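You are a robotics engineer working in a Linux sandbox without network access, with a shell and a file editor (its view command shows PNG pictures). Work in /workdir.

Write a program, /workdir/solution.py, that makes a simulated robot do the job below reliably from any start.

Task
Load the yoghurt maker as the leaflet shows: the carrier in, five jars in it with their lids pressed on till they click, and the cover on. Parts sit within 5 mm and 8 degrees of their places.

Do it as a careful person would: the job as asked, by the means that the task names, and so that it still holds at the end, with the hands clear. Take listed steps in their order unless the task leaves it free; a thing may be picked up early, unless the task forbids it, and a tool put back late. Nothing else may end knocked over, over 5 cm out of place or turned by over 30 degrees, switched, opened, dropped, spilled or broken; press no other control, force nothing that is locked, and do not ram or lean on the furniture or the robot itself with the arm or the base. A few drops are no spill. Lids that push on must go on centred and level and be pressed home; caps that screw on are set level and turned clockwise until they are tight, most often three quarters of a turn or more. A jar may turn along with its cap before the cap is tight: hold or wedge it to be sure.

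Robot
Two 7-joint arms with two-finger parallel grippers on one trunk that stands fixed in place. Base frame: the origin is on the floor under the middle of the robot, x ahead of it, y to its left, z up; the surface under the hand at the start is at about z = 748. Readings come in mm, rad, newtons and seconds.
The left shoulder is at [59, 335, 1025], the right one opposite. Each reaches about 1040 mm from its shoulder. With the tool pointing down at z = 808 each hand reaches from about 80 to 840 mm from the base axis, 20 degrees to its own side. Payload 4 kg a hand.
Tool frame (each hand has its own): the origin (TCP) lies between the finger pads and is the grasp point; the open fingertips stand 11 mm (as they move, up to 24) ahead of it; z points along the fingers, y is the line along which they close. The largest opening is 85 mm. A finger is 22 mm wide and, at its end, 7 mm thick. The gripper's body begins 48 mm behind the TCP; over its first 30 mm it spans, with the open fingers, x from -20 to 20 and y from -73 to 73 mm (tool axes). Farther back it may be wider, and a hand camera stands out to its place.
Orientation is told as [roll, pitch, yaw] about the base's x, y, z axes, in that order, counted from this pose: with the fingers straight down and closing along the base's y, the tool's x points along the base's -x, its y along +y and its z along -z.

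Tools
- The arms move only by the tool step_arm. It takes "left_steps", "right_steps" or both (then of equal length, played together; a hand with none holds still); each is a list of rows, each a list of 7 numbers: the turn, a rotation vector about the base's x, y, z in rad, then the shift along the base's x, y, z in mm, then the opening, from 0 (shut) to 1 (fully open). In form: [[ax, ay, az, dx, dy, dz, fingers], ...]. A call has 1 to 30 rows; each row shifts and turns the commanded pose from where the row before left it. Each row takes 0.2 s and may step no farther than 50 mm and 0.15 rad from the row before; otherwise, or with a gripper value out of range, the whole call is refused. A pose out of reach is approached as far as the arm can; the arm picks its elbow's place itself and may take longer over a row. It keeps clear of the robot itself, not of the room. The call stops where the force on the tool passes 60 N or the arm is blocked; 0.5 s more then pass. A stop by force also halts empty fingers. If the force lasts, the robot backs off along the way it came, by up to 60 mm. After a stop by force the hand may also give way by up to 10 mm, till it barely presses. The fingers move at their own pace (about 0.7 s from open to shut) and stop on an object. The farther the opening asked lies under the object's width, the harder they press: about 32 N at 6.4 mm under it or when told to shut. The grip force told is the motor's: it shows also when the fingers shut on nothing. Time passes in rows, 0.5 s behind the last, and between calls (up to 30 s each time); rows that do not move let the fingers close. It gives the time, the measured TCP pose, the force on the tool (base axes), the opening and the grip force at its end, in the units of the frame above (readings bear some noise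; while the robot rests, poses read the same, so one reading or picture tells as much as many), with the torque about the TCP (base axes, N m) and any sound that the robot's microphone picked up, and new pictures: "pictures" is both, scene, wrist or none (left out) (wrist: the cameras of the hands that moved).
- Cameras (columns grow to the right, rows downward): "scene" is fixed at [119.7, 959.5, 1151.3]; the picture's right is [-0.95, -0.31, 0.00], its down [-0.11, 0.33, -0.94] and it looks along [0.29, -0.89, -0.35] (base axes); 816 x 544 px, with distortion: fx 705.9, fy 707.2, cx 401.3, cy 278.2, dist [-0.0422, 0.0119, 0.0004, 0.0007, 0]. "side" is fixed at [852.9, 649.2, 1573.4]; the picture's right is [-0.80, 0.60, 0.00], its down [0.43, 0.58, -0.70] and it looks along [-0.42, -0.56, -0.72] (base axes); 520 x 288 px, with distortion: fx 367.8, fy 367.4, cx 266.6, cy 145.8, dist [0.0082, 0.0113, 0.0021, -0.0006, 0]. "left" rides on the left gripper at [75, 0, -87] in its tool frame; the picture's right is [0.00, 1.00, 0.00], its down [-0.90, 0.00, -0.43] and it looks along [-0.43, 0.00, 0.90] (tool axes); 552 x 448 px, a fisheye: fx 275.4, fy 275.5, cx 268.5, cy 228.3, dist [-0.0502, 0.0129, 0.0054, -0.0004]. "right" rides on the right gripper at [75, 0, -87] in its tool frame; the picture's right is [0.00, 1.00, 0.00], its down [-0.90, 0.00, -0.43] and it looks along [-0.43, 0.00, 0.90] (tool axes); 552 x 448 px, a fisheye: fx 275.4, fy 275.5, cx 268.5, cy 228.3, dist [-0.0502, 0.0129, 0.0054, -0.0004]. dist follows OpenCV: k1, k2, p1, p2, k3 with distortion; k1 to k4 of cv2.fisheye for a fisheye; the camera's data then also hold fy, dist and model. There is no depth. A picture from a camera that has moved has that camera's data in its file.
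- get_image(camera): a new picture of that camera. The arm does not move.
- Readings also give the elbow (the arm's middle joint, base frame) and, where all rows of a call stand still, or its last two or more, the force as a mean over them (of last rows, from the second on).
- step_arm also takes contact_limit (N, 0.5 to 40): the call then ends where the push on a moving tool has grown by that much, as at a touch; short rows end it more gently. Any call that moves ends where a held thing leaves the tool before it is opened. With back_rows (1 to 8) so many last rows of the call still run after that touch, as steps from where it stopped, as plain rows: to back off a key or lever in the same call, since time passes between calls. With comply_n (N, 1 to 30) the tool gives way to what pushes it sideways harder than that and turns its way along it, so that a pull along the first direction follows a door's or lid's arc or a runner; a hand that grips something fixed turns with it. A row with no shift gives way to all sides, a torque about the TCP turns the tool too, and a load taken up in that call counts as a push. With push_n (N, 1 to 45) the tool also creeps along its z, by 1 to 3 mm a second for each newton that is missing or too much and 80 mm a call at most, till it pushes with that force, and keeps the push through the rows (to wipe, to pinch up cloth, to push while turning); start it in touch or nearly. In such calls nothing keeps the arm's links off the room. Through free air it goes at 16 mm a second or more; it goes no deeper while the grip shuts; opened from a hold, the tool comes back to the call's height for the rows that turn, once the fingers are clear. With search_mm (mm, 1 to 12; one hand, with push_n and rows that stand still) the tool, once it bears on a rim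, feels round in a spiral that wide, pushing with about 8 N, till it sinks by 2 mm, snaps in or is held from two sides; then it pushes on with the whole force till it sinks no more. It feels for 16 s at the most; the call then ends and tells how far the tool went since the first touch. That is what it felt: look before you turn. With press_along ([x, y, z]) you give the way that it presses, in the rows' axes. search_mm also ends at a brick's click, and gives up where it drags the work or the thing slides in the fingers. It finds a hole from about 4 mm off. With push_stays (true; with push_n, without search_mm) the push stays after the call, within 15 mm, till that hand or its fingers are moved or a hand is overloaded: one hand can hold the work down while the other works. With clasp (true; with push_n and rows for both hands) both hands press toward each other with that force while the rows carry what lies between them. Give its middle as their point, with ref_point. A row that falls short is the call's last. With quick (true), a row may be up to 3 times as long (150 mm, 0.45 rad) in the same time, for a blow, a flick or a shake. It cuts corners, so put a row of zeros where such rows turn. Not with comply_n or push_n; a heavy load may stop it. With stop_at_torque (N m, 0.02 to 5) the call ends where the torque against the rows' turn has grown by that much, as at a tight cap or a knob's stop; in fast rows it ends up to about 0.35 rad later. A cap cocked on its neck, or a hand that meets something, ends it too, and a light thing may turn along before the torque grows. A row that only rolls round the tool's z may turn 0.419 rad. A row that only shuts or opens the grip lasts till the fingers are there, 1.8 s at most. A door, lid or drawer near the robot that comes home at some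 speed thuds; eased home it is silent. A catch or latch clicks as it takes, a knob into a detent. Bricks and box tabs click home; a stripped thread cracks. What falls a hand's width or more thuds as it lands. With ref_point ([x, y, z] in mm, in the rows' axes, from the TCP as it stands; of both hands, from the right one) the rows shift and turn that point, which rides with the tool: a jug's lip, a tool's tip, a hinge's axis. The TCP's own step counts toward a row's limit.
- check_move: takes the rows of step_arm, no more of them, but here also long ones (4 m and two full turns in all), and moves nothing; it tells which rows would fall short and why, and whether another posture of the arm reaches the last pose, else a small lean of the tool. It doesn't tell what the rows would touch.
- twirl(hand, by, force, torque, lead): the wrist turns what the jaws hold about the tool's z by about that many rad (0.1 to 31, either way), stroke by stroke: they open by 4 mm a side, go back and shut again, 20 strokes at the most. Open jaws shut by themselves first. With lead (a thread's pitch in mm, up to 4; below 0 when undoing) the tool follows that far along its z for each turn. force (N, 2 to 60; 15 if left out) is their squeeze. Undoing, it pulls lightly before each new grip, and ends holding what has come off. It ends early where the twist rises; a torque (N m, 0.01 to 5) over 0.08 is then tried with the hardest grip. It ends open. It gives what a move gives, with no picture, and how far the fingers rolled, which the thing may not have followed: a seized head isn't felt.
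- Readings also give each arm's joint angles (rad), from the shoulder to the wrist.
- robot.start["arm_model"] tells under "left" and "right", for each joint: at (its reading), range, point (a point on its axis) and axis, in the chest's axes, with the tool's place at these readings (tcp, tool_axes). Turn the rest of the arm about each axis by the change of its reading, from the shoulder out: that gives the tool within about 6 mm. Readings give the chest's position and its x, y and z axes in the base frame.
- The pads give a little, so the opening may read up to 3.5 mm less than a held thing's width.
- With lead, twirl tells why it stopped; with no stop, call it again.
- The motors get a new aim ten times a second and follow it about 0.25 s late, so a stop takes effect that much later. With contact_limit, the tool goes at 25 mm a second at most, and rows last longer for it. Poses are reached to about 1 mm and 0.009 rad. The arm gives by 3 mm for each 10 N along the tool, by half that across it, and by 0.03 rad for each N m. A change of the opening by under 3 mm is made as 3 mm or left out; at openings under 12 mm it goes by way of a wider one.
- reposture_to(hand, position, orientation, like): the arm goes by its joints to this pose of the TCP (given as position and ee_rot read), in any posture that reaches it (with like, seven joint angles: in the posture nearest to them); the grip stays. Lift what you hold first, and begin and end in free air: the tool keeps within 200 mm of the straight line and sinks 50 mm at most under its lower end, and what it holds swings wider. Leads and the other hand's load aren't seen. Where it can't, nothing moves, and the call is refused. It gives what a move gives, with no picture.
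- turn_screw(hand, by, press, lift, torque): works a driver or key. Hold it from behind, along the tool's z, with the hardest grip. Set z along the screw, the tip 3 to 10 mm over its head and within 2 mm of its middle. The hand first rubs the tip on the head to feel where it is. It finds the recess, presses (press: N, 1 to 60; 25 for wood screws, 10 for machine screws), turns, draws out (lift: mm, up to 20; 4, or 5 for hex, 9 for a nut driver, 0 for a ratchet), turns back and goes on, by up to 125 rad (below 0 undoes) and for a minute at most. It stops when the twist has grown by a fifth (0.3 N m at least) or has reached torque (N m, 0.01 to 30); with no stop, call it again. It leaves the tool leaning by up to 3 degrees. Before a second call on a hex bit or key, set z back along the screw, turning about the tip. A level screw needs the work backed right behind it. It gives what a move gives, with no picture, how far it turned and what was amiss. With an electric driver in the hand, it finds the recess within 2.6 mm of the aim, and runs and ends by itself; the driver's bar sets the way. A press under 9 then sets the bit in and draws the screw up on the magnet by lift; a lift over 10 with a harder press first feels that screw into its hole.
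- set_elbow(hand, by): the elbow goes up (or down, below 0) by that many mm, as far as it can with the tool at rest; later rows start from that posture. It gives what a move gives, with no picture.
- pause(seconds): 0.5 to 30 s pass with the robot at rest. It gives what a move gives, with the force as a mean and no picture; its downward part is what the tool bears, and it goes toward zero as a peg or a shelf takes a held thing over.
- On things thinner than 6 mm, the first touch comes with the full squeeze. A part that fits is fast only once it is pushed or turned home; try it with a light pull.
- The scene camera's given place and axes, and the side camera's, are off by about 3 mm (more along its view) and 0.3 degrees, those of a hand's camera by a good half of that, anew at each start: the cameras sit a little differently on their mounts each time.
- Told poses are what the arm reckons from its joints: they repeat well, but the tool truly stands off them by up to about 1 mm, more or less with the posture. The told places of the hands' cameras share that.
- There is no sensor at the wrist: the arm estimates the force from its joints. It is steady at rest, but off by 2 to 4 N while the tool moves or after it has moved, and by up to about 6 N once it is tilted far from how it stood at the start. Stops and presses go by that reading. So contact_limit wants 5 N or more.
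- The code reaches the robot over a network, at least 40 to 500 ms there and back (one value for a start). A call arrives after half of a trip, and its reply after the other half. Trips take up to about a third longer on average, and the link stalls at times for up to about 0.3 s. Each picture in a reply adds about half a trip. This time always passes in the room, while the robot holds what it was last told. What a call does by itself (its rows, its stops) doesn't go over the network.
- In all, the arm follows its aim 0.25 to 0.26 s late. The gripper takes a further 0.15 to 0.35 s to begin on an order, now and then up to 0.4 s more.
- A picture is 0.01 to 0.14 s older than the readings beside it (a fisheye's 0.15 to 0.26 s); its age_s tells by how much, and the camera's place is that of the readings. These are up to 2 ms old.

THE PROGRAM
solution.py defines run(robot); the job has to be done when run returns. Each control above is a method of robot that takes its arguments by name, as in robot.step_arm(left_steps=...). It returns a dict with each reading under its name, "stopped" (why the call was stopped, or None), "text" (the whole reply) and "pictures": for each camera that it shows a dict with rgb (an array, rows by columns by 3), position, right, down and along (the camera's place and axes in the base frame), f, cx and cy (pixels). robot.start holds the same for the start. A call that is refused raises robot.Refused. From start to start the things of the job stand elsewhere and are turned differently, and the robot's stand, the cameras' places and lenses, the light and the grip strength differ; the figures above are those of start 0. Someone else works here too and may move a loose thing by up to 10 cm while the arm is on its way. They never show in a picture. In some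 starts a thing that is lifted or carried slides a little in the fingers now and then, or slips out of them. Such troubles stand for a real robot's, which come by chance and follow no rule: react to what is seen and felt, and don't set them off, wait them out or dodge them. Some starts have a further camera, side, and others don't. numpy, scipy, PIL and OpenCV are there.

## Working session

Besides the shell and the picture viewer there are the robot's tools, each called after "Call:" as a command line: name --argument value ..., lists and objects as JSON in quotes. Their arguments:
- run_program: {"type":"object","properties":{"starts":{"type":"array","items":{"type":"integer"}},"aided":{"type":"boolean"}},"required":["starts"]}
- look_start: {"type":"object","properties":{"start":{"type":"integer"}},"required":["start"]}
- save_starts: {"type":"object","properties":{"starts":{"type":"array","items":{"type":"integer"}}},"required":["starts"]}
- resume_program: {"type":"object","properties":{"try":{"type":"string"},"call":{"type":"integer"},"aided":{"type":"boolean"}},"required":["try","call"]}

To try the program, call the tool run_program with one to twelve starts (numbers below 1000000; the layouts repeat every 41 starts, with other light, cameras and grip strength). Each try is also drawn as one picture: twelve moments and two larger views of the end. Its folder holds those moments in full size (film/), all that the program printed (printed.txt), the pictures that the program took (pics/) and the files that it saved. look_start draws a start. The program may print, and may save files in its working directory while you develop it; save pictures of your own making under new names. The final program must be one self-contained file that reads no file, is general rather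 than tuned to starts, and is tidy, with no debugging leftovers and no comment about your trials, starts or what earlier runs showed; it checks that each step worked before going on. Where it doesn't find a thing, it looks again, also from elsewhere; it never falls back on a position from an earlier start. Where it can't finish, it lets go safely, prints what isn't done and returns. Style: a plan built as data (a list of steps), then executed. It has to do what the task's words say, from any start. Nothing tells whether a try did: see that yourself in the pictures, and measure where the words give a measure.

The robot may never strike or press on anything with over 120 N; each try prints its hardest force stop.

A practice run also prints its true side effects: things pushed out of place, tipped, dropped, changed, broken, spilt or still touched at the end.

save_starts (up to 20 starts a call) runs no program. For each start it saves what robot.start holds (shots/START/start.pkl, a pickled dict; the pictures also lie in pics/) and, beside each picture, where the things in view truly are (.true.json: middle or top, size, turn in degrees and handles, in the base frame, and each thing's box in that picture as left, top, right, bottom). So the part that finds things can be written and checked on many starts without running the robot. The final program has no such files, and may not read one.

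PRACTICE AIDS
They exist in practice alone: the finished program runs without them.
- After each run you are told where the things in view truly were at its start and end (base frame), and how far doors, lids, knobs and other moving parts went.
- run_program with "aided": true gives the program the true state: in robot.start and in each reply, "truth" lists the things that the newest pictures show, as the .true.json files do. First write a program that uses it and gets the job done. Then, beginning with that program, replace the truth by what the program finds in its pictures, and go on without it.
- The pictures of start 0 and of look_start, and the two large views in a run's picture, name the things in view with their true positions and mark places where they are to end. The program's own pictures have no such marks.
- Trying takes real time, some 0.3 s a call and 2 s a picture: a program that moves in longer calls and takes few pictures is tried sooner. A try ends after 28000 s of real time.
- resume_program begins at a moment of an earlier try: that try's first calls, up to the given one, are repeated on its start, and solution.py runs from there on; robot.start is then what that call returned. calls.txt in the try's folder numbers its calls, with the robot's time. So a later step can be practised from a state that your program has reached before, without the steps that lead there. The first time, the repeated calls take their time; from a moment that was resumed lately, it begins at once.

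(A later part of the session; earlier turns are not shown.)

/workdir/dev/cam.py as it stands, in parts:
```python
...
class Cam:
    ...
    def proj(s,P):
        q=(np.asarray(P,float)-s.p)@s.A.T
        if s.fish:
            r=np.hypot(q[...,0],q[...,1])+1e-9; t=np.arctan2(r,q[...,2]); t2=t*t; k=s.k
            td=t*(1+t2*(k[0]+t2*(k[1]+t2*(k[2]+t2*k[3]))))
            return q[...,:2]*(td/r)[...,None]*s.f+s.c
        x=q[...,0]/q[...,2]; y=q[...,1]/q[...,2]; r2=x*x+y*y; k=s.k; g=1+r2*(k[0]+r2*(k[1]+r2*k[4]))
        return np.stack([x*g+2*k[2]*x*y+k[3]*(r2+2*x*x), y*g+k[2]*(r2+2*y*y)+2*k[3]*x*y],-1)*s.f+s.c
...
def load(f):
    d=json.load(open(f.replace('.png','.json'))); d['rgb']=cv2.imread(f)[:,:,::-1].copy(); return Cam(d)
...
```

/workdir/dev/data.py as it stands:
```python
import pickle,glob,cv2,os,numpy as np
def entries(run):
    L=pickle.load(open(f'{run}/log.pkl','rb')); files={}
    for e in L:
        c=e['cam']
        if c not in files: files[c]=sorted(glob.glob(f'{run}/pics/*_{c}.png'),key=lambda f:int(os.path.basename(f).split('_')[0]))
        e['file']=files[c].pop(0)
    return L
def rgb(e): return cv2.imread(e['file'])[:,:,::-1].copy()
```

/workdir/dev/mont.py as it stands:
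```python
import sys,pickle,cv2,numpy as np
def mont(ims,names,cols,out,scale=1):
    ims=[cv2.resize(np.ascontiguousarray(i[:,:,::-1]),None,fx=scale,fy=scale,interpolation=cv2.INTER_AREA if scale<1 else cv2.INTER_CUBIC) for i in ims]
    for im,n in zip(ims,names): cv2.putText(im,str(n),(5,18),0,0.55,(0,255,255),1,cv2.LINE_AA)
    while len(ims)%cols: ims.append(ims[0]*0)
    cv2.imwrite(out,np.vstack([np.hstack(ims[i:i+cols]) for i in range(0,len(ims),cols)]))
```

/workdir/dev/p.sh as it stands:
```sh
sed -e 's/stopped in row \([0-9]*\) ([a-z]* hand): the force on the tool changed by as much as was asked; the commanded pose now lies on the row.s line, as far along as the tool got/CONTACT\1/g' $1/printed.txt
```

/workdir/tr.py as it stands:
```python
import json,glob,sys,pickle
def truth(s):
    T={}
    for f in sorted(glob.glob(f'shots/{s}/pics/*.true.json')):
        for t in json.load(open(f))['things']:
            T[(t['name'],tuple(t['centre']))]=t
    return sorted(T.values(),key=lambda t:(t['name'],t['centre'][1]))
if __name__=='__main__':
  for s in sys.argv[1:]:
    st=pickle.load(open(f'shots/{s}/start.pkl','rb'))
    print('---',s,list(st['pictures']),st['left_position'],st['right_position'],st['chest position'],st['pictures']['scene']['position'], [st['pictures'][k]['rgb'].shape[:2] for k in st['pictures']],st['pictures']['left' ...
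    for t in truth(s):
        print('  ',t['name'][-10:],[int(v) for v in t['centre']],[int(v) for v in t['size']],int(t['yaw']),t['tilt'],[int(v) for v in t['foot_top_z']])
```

View /workdir/v/a.png

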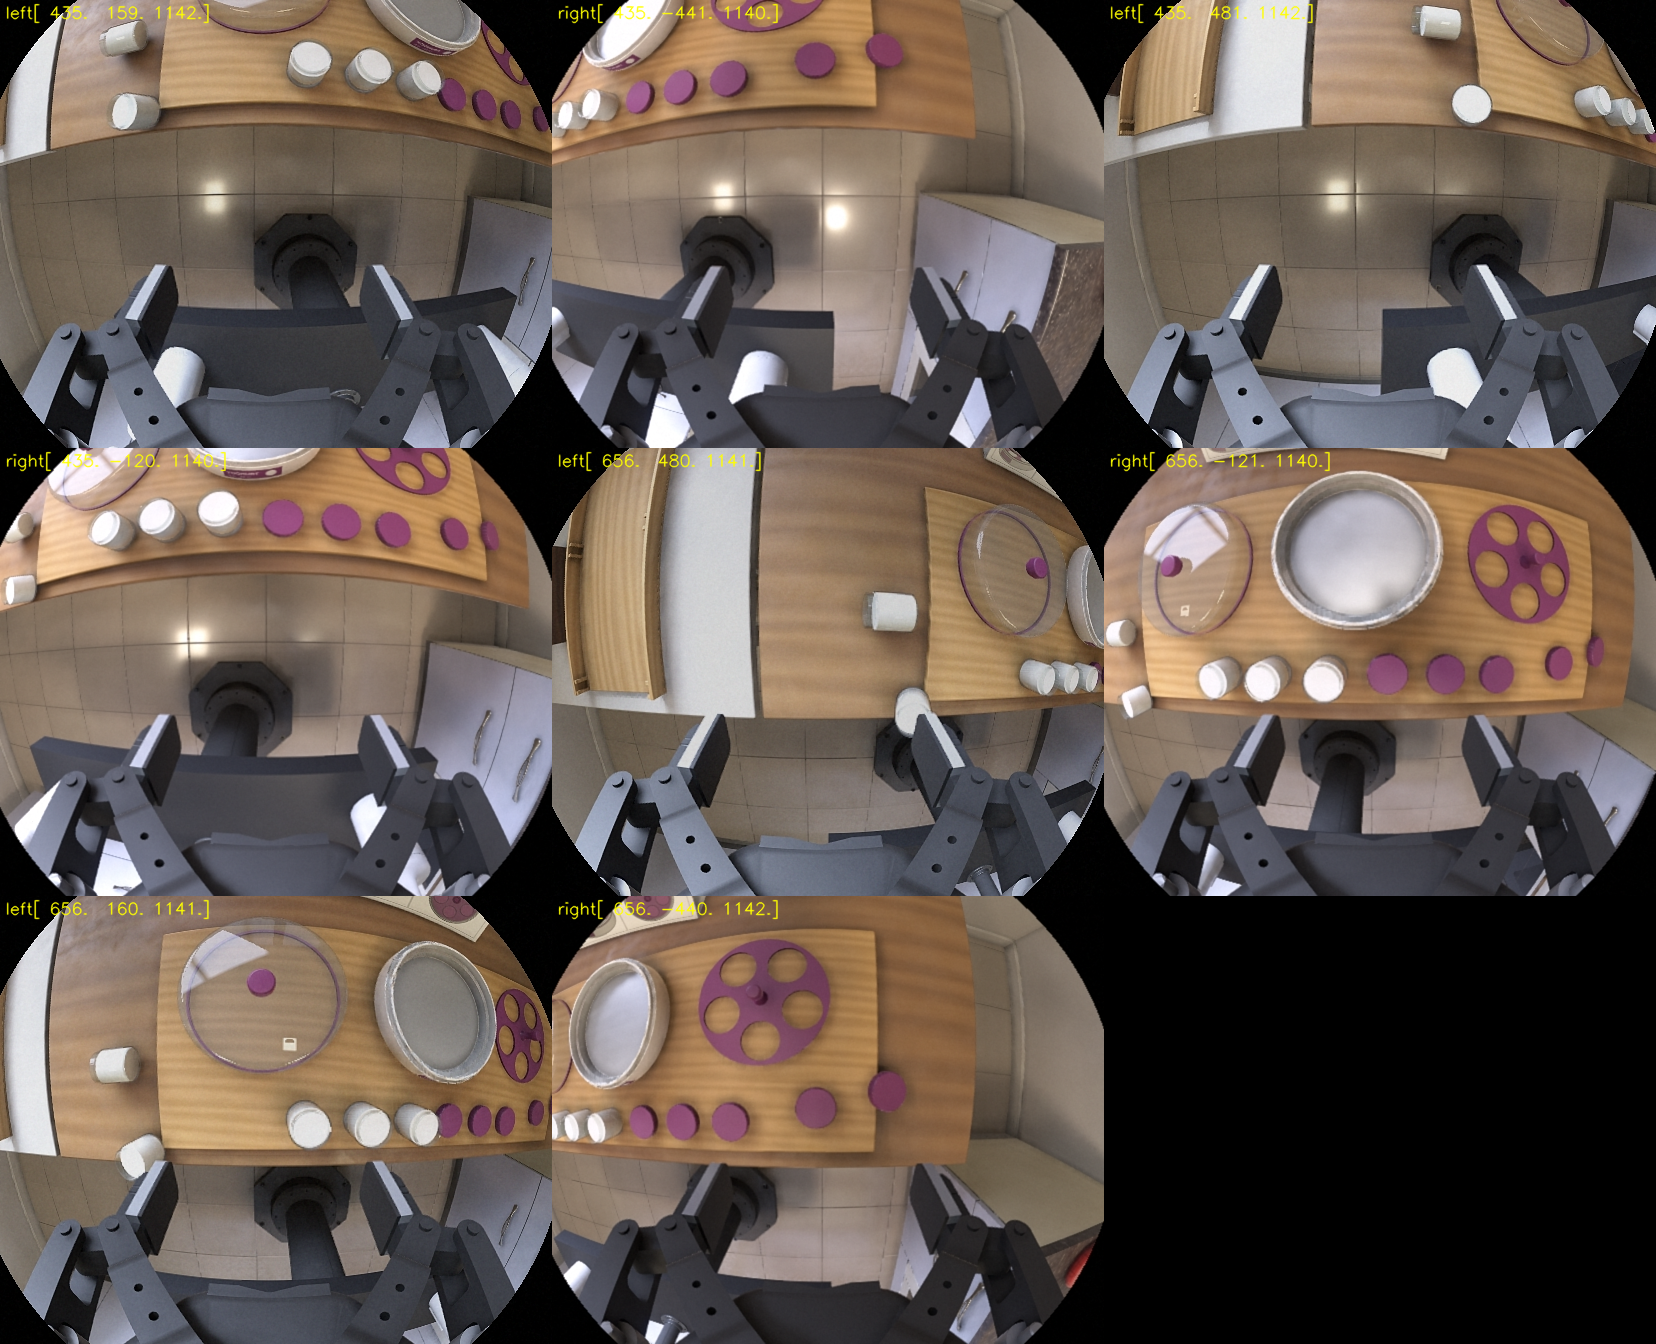

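View /workdir/v/leaf.png

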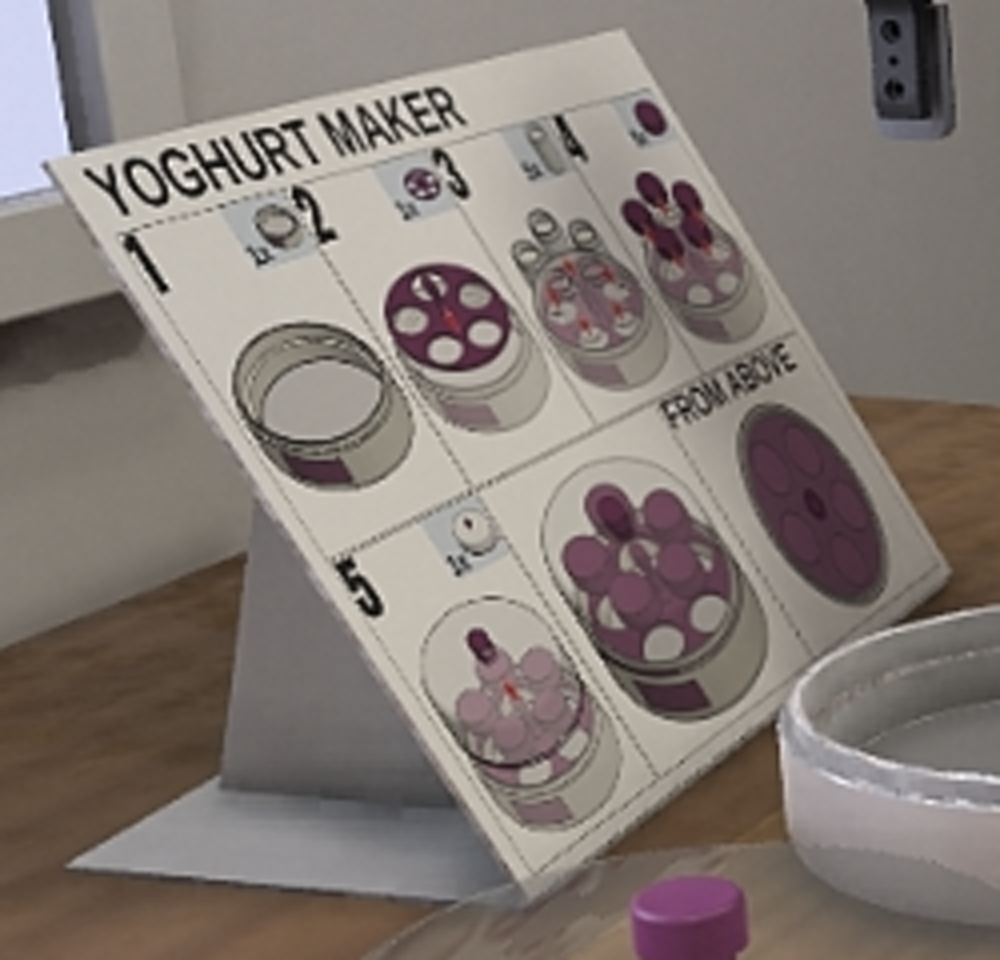

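```bash
cd /workdir && cat dev/e2.py; python3 - <<'E'
import sys,pickle; sys.path.insert(0,'dev')
from mont import mont
L=pickle.load(open('runs/006_start26/log.pkl','rb'))
print([(i,l[0]) for i,l in enumerate(L)])
E
```

```text
def run(robot):
    x=X(robot)
    T=robot.start['truth']
    g=lambda n,T=T:[t for t in T if t['name'].endswith(n)]
    log=[]
    def pic(h,tag=''):
        r=x.pic(h); log.append((tag,h,r['pictures'][h],r['truth'],{k:v for k,v in x.last.items() if k not in('pictures','truth')})); return r['truth']
    def show(T,n,near):
        t=min(g(n,T),key=lambda t:np.linalg.norm(np.array(t['centre'])-near)); print('   TRUE',n,t['centre'],t['yaw'],t['tilt'],t['foot_top_z'])
    def grip(h,v):
        x.g[h]=v; x.last=robot.step_arm(**{h+'_steps':[[0]*6+[v]]}); print(h,'grip',v,x.last[h+'_finger_gap'],x.last[h+'_grasp_force'],x.last[h+'_ft_force'],x.last[h+'_position'],x.last['clock'])
    def extra():
        print('   TEXT',[l for l in x.last['text'].split('\n') if not l.startswith(('left_','right_','chest','clock'))])
    Z=np.array([0,0,1.])
    p,R=x.pose('left'); x.go('left',p,orient(-90,0)); x.go('left',[450,350,1000],orient(0,0))
    p,R=x.pose('right'); x.go('right',p,orient(90,0)); x.go('right',p,orient(0,0))
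    b=g('base')[0]; B=np.array(b['centre'][:2]+[760.]); c=g('carrier')[0]; C=np.array(c['centre'][:2]+[760.])
    dy=(b['yaw']-c['yaw']+36)%72-36
    h='right'; R=orient(20-dy,15)
    x.go(h,C+Z*130,R,0.6); pic(h,'carrier pre')
    x.go(h,C+Z*46,R,step=25)
    for i in range(3): x.go(h,C+Z*46,R)
    pic(h,'carrier at'); grip(h,0); pic(h,'carrier grip')
    x.go(h,C+Z*150,R,step=25); show(pic(h,'carrier up'),'carrier',C)
    R=orient(20,15); x.go(h,B+Z*150,R,step=25); x.go(h,B+Z*115,R,step=25); x.go(h,B+Z*115,R); show(pic(h,'carrier over'),'carrier',B)
    x.go(h,B+Z*70,R,step=5,contact_limit=8); extra(); show(pic(h,'carrier down'),'carrier',B)
    grip(h,0.5); p,_=x.pose(h); x.go(h,p+Z*70,R); show(pic(h,'carrier in'),'carrier',B)
    x.go(h,[450,-300,1000],orient(0,0),1)
    holes=[B+62*np.array([np.cos(a),np.sin(a),0]) for a in np.radians(b['yaw']-90+72*np.arange(5))]
    holes.sort(key=lambda p:-p[0])
    h='left'
    for j,H in zip(g('jar'),holes):
        J=np.array(j['centre'][:2]+[j['foot_top_z'][0]]); R=orient(-60,15)
        x.go(h,J+Z*130,R,0.9); pic(h,'jar pre'); x.go(h,J+Z*55,R,step=25); x.go(h,J+Z*55,R); pic(h,'jar at'); grip(h,0)
        x.go(h,J+Z*170,R,step=25); show(pic(h,'jar up'),'jar',J+Z*150)
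        R=orient(-25,15); x.go(h,H+Z*170,R,step=30); pic(h,'jar high'); x.go(h,H+Z*115,R,step=20); x.go(h,H+Z*115,R); show(pic(h,'jar over'),'jar',H)
        x.go(h,H+Z*55,R,step=5,contact_limit=8); extra(); show(pic(h,'jar down'),'jar',H)
        grip(h,0.8); p,_=x.pose(h); x.go(h,p+Z*100,R,step=25); T2=pic(h,'jar in'); show(T2,'jar',H)
    x.go(h,[450,350,1000],orient(0,0),1)
    pickle.dump(log,open('log.pkl','wb'))
    h='right'
    for i,(l,H) in enumerate(zip(g('lid'),holes)):
        L=np.array(l['centre'][:2]+[l['foot_top_z'][0]]); R=orient(60,15)
        j=min(g('jar',T2),key=lambda t:np.linalg.norm(np.array(t['centre'])-H)); J=np.array(j['centre'][:2]+[j['foot_top_z'][1]])
        x.go(h,L+Z*100,R,0.9); pic(h,'lid pre'); x.go(h,L+Z*23,R,step=25); x.go(h,L+Z*23,R); pic(h,'lid at'); grip(h,0)
        x.go(h,L+Z*170,R,step=25); show(pic(h,'lid up'),'lid',L+Z*150)
        R=orient(25,15); x.go(h,J+Z*90,R,step=30); pic(h,'lid high'); x.go(h,J+Z*32,R,step=20); x.go(h,J+Z*32,R); show(pic(h,'lid over'),'lid',J)
        x.go(h,J+Z*0,R,step=3,contact_limit=6); extra(); show(pic(h,'lid touch'),'lid',J)
        for k in range(8):
            p,_=x.pose(h); x.last=robot.step_arm(right_steps=[[0,0,0,0,0,-2,0],[0]*7]); print(x.last['right_position'],x.last['right_ft_force'],x.last['stopped']); extra()
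            if 'click' in x.last['text'] or x.last['right_ft_force'][2]>35: break
        show(pic(h,'lid down'),'lid',J)
        grip(h,0.8); p,_=x.pose(h); x.go(h,p+Z*80,R,step=25); T3=pic(h,'lid in'); show(T3,'lid',J)
    x.go(h,[450,-300,1000],orient(0,0),1)
    pickle.dump(log,open('log.pkl','wb'))
    h='left'; v=g('cover')[0]; V=np.array(v['centre'][:2]+[760.]); R=orient(-25,15)
    x.go(h,V+Z*160,R,0.7); pic(h,'cover pre'); x.go(h,V+Z*87,R,step=25); x.go(h,V+Z*87,R); pic(h,'cover at'); grip(h,0)
    x.go(h,V+Z*205,R,step=25); show(pic(h,'cover up'),'cover',V)
    x.go(h,B+Z*205,R,step=25); pic(h,'cover high'); x.go(h,B+Z*155,R,step=15); x.go(h,B+Z*155,R); show(pic(h,'cover over'),'cover',B)
    x.go(h,B+Z*120,R,step=5,contact_limit=8); extra(); show(pic(h,'cover down'),'cover',B)
    grip(h,0.7); p,_=x.pose(h); x.go(h,p+Z*80,R,step=25); show(pic(h,'cover on'),'cover',B)
    pickle.dump(log,open('log.pkl','wb'))
[(0, 'carrier pre'), (1, 'carrier at'), (2, 'carrier grip'), (3, 'carrier up'), (4, 'carrier over'), (5, 'carrier down'), (6, 'carrier in'), (7, 'jar pre'), (8, 'jar at'), (9, 'jar up'), (10, 'jar high'), (11, 'jar over'), (12, 'jar down'), (13, 'jar in'), (14, 'jar pre'), (15, 'jar at'), (16, 'jar up'), (17, 'jar high'), (18, 'jar over'), (19, 'jar down'), (20, 'jar in'), (21, 'jar pre'), (22, 'jar at'), (23, 'jar up'), (24, 'jar high'), (25, 'jar over'), (26, 'jar down'), (27, 'jar in'), (28, 'jar pre'), (29, 'jar at'), (30, 'jar up'), (31, 'jar high'), (32, 'jar over'), (33, 'jar down'), (34, 'jar in'), (35, 'jar pre'), (36, 'jar at'), (37, 'jar up'), (38, 'jar high'), (39, 'jar over'), (40, 'jar down'), (41, 'jar in'), (42, 'lid pre'), (43, 'lid at'), (44, 'lid up'), (45, 'lid high'), (46, 'lid over'), (47, 'lid touch'), (48, 'lid down'), (49, 'lid in'),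 (50, 'lid pre'), (51, 'lid at'), (52, 'lid up'), (53, 'lid high'), (54, 'lid over'), (55, 'lid touch'), (56, 'lid down'), (57, 'lid in'), (58, 'lid pre'), (59, 'lid at'), (60, 'lid up'), (61, 'lid high'), (62, 'lid over'), (63, 'lid touch'), (64, 'lid down'), (65, 'lid in'), (66, 'lid pre'), (67, 'lid at'), (68, 'lid up'), (69, 'lid high'), (70, 'lid over'), (71, 'lid touch'), (72, 'lid down'), (73, 'lid in'), (74, 'lid pre'), (75, 'lid at'), (76, 'lid up'), (77, 'lid high'), (78, 'lid over'), (79, 'lid touch'), (80, 'lid down'), (81, 'lid in'), (82, 'cover pre'), (83, 'cover at'), (84, 'cover up'), (85, 'cover high'), (86, 'cover over'), (87, 'cover down'), (88, 'cover on')]
```

```bash
cd /workdir && python3 - <<'E'
import sys,pickle; sys.path.insert(0,'dev')
from mont import mont
L=pickle.load(open('runs/006_start26/log.pkl','rb'))
I=[0,3,4,6,28,29,30,32,34,66,67,68,70,73,82,84,86,88]
mont([L[i][2]['rgb'] for i in I],[L[i][0] for i in I],4,'v/a.png',0.85)
E
```

```text
(no output)
```

View /workdir/v/a.png

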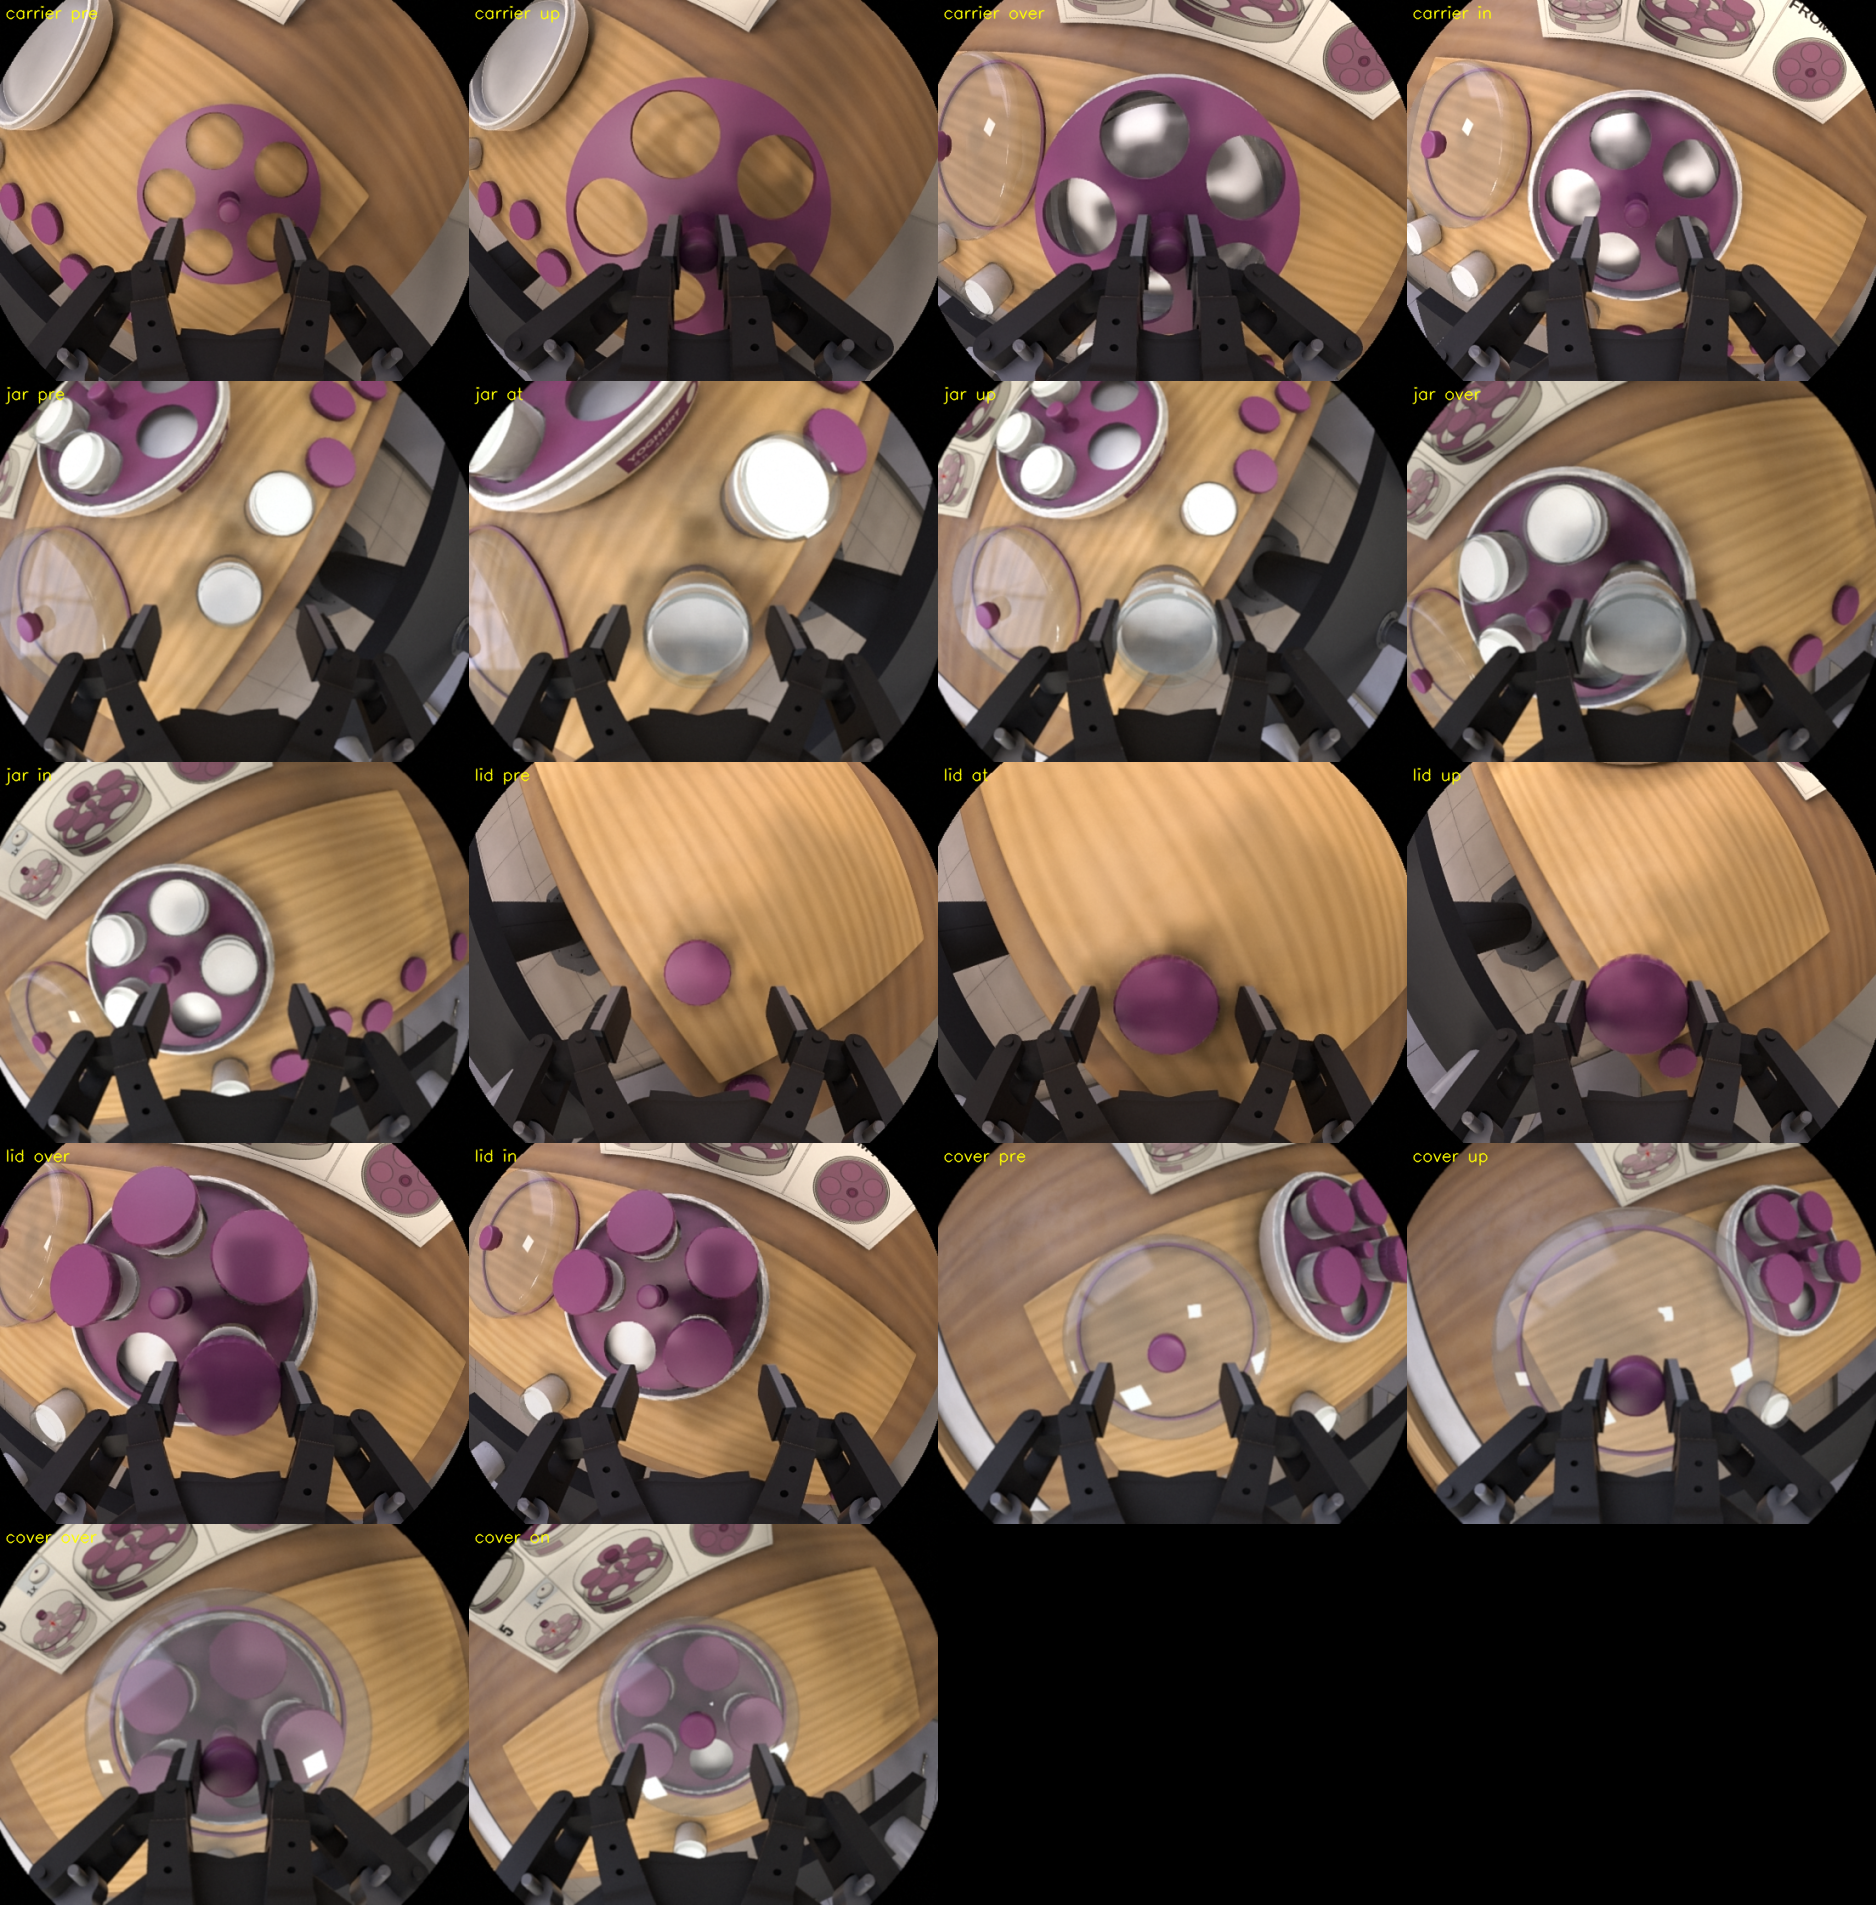

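```bash
cd /workdir && python3 - <<'E'
import sys,pickle,numpy as np; sys.path.insert(0,'dev')
from tr import truth
st=pickle.load(open('shots/0/start.pkl','rb'))
print([k for k in st]); 
for h in ('left','right'):
    m=st['arm_model'][h]
    print(h,{k:(v if k!='joints' else None) for k,v in m.items()})
    for j in m['joints']: print('  ',j)
out=[]
for s in range(41):
    T=truth(s); st=pickle.load(open(f'shots/{s}/start.pkl','rb'))
    b=[t for t in T if t['name'].endswith('base')][0]
    out.append(f"{s}:({b['centre'][0]:.0f},{b['centre'][1]:.0f},{b['yaw']:.0f})c{np.round(st['chest position']).astype(int).tolist()}")
print(' '.join(out))
E
sh dev/p.sh runs/007_start26 | cut -c1-170 | grep -v '^right go' | head -50
```

```text
['stopped', 'text', 'clock', 'left_position', 'left_ee_rot', 'left_ft_force', 'left_moment', 'left_finger_gap', 'left_grasp_force', 'left_joint angles', 'left_elbow', 'right_position', 'right_ee_rot', 'right_ft_force', 'right_moment', 'right_finger_gap', 'right_grasp_force', 'right_joint angles', 'right_elbow', 'chest position', 'chest axes', 'pictures', 'arm_model']
left {'at': [-0.20071, 0.52046, -0.85486, 1.33099, 0.39008, 1.45944, 2.51205], 'range': [[-3.05433, 3.05433], [-2.19911, 2.19911], [-3.05433, 3.05433], [0.03491, 2.53073], [-3.05433, 3.05433], [-2.04204, 2.04204], [-3.05433, 3.05433]], 'point': [[60.0, 330.0, -128.4], [58.9, 335.3, 0.0], [160.2, 362.4, 182.5], [259.4, 378.3, 367.5], [423.7, 251.6, 346.7], [508.8, 189.5, 335.0], [509.0, 189.8, 167.5]], 'axis': [[0.0, 0.0, -1.0], [-0.1994, 0.9799, 0.0], [0.4872, 0.0992, 0.8676], [0.5106, 0.7736, -0.3752], [0.8039, -0.5844, -0.1108], [0.5882, 0.8087, 0.0029], [0.0019, 0.0022, -1.0]], 'slides': [False, False, False, False, False, False, False], 'tcp': [509.2, 190.1, 25.5], 'tool_axes':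 [[-1.0, -0.0006, -0.0019], [-0.0006, 1.0, 0.0022], [0.0019, 0.0022, -1.0]]}
touch [663.3, 74.1, 882.5] [0.1, -0.8, 1.1] 0.0 274.8 ["CONTACT5"] []
[('jar', [659.0, 72.0, 816.0], 0, [782.0, 850.0]), ('lid', [659.0, 72.0, 849.0], 0, [841.0, 856.0])]
push 12 [663.5, 74.3, 882.3] [-2.9, -2.4, 11.5] 0.0 276.8 [] []
push 16 [664.1, 74.5, 882.1] [-4.5, -3.7, 16.0] 0.0 278.5 [] []
push 20 [664.0, 74.3, 881.0] [-5.3, -4.9, 19.4] 0.0 280.2 ['heard: snap'] ['heard']
push 24 [664.0, 74.2, 880.9] [-6.1, -5.5, 23.5] 0.0 281.9 [] []
push 28 [664.2, 74.3, 880.9] [-7.5, -6.6, 28.1] 0.0 283.6 [] []
push 32 [664.4, 74.4, 880.9] [-8.8, -7.5, 31.5] 0.0 285.3 [] []
push 36 [664.4, 74.6, 881.0] [-10.7, -8.9, 36.1] 0.0 287.0 [] []
push 40 [664.6, 74.8, 881.0] [-12.5, -10.3, 40.6] 0.0 288.6 [] []
[('jar', [661.0, 73.0, 816.0], 1, [782.0, 850.0]), ('lid', [661.0, 73.0, 848.0], 1, [840.0, 856.0])]
up [662.5, 73.6, 889.6] [-0.5, -0.5, -0.4] 0.0 290.2 [] []
[('jar', [660.0, 72.0, 816.0], 0, [782.0, 850.0]), ('lid', [660.0, 72.0, 848.0], 0, [840.0, 855.0])]
touch2 [663.7, 73.8, 881.3] [0.4, 1.8, 0.3] 0.0 293.4 ["CONTACT5"] []
up [663.0, 74.3, 926.2] [1.7, 2.6, -0.1] 0.0 294.7 [] []
touch [652.3, -2.6, 882.3] [-1.4, -0.1, -0.7] 0.0 298.8 ["CONTACT5"] []
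[('jar', [654.0, -1.0, 816.0], 0, [782.0, 850.0]), ('lid', [654.0, -1.0, 849.0], 0, [841.0, 856.0])]
step [652.2, -3.0, 882.3] [-1.9, -0.1, 1.7] 0.0 300.4 [] []
step [652.4, -2.9, 882.2] [-2.7, -0.5, 4.1] 0.0 301.5 [] []
step [652.4, -2.8, 882.1] [-2.9, -0.8, 6.4] 0.0 302.6 [] []
step [652.5, -2.7, 882.1] [-4.2, -0.4, 8.6] 0.0 303.6 [] []
step [652.6, -2.7, 882.0] [-4.1, -1.0, 11.0] 0.0 304.7 [] []
step [652.7, -2.5, 882.0] [-4.7, -1.4, 13.4] 0.0 305.8 [] []
step [652.8, -2.3, 881.9] [-5.5, -2.1, 15.6] 0.0 306.9 [] []
step [653.1, -2.0, 881.7] [-6.1, -2.6, 17.6] 0.0 308.0 [] []
step [652.6, -2.0, 881.3] [-7.7, -3.4, 19.8] 0.0 309.1 ['heard: snap'] ['heard']
step [652.6, -2.0, 881.2] [-8.0, -3.9, 22.2] 0.0 310.4 [] []
step [652.8, -1.9, 881.2] [-8.9, -4.5, 24.8] 0.0 311.5 [] []
step [653.1, -1.7, 881.2] [-9.8, -5.0, 26.8] 0.0 312.6 [] []
step [653.5, -1.7, 880.9] [-10.2, -4.5, 29.0] 0.0 313.6 [] []
step [653.8, -1.4, 880.7] [-8.4, -3.3, 28.5] 0.0 314.7 [] []
step [654.3, -0.9, 881.0] [-10.3, -4.3, 32.7] 0.0 315.8 [] []
step [654.6, -0.7, 881.0] [-11.6, -5.3, 34.9] 0.0 316.9 [] []
[('jar', [657.0, 1.0, 816.0], 0, [782.0, 850.0]), ('lid', [657.0, 1.0, 848.0], 1, [840.0, 855.0])]
up [651.8, -3.0, 894.7] [-1.1, 2.2, -0.1] 0.0 318.6 [] []
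[('jar', [654.0, -2.0, 816.0], 0, [782.0, 850.0]), ('lid', [654.0, -2.0, 848.0], 0, [840.0, 855.0])]
touch2 [652.4, -2.5, 881.5] [-1.5, 2.9, -0.6] 0.0 321.7 ["CONTACT5"] []
up [651.8, -1.9, 926.8] [-0.7, 0.7, -1.2] 0.0 323.0 [] []
touch [594.3, 101.2, 880.3] [0.5, 1.6, 1.7] 0.0 327.8 ["CONTACT5"] []
[('jar', [592.0, 100.0, 816.0], 0, [782.0, 850.0]), ('lid', [592.0, 100.0, 849.0], 0, [841.0, 856.0])]
push35 [595.2, 101.8, 878.8] [-6.2, -4.6, 35.5] 0.0 330.7 ['heard: snap'] ['heard']
[('jar', [593.0, 101.0, 816.0], 0, [782.0, 850.0]), ('lid', [593.0, 101.0, 847.0], 0, [840.0, 855.0])]
up [594.1, 100.9, 895.4] [1.8, 0.8, -2.1] 0.0 332.3 [] []
[('jar', [593.0, 101.0, 816.0], 0, [782.0, 850.0]), ('lid', [593.0, 101.0, 848.0], 0, [840.0, 855.0])]
touch2 [594.4, 101.1, 878.9] [0.8, 1.0, 0.7] 0.0 335.3 ["CONTACT5"] []
up [593.9, 100.9, 923.8] [-1.6, 1.4, -1.2] 0.0 336.6 [] []Traceback (most recent call last):
  File "<stdin>", line 8, in <module>
KeyError: 'joints'
```

```bash
cd /workdir && python3 - <<'E'
import sys,pickle,numpy as np; sys.path.insert(0,'dev')
from mont import mont
from data import *
from cam import Cam
L=pickle.load(open('runs/006_start26/log.pkl','rb'))
ims=[L[i][2]['rgb'][180:380,170:370] for i in (7,9,11,16,23,31)]; names=['pre','up','over','up','up','high']
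for s in (44,50,57,58,60,70,76,77,78,80,81):
    E=[e for e in entries(f'runs/008_start{s}') if e['note']=='jar close']
    for e in E[::3][:2]:
        c=Cam(e['pic']); J=[t for t in e['truth'] if t['name'].endswith('jar') and (t['tilt']>0 or t['foot_top_z'][0]<755)]
        if not J: continue
        t=min(J,key=lambda t:np.linalg.norm(np.array(t['centre'][:2])-c.p[:2])); u,v=c.proj(t['centre']).astype(int)
        im=np.pad(rgb(e),((100,100),(100,100),(0,0)))[v:v+200,u:u+200]
        if im.shape[:2]==(200,200): ims.append(im); names.append(f"{s} t{t['tilt']}")
mont(ims[:18],names[:18],6,'v/a.png',1.5)
E
```

```text
(no output)
```

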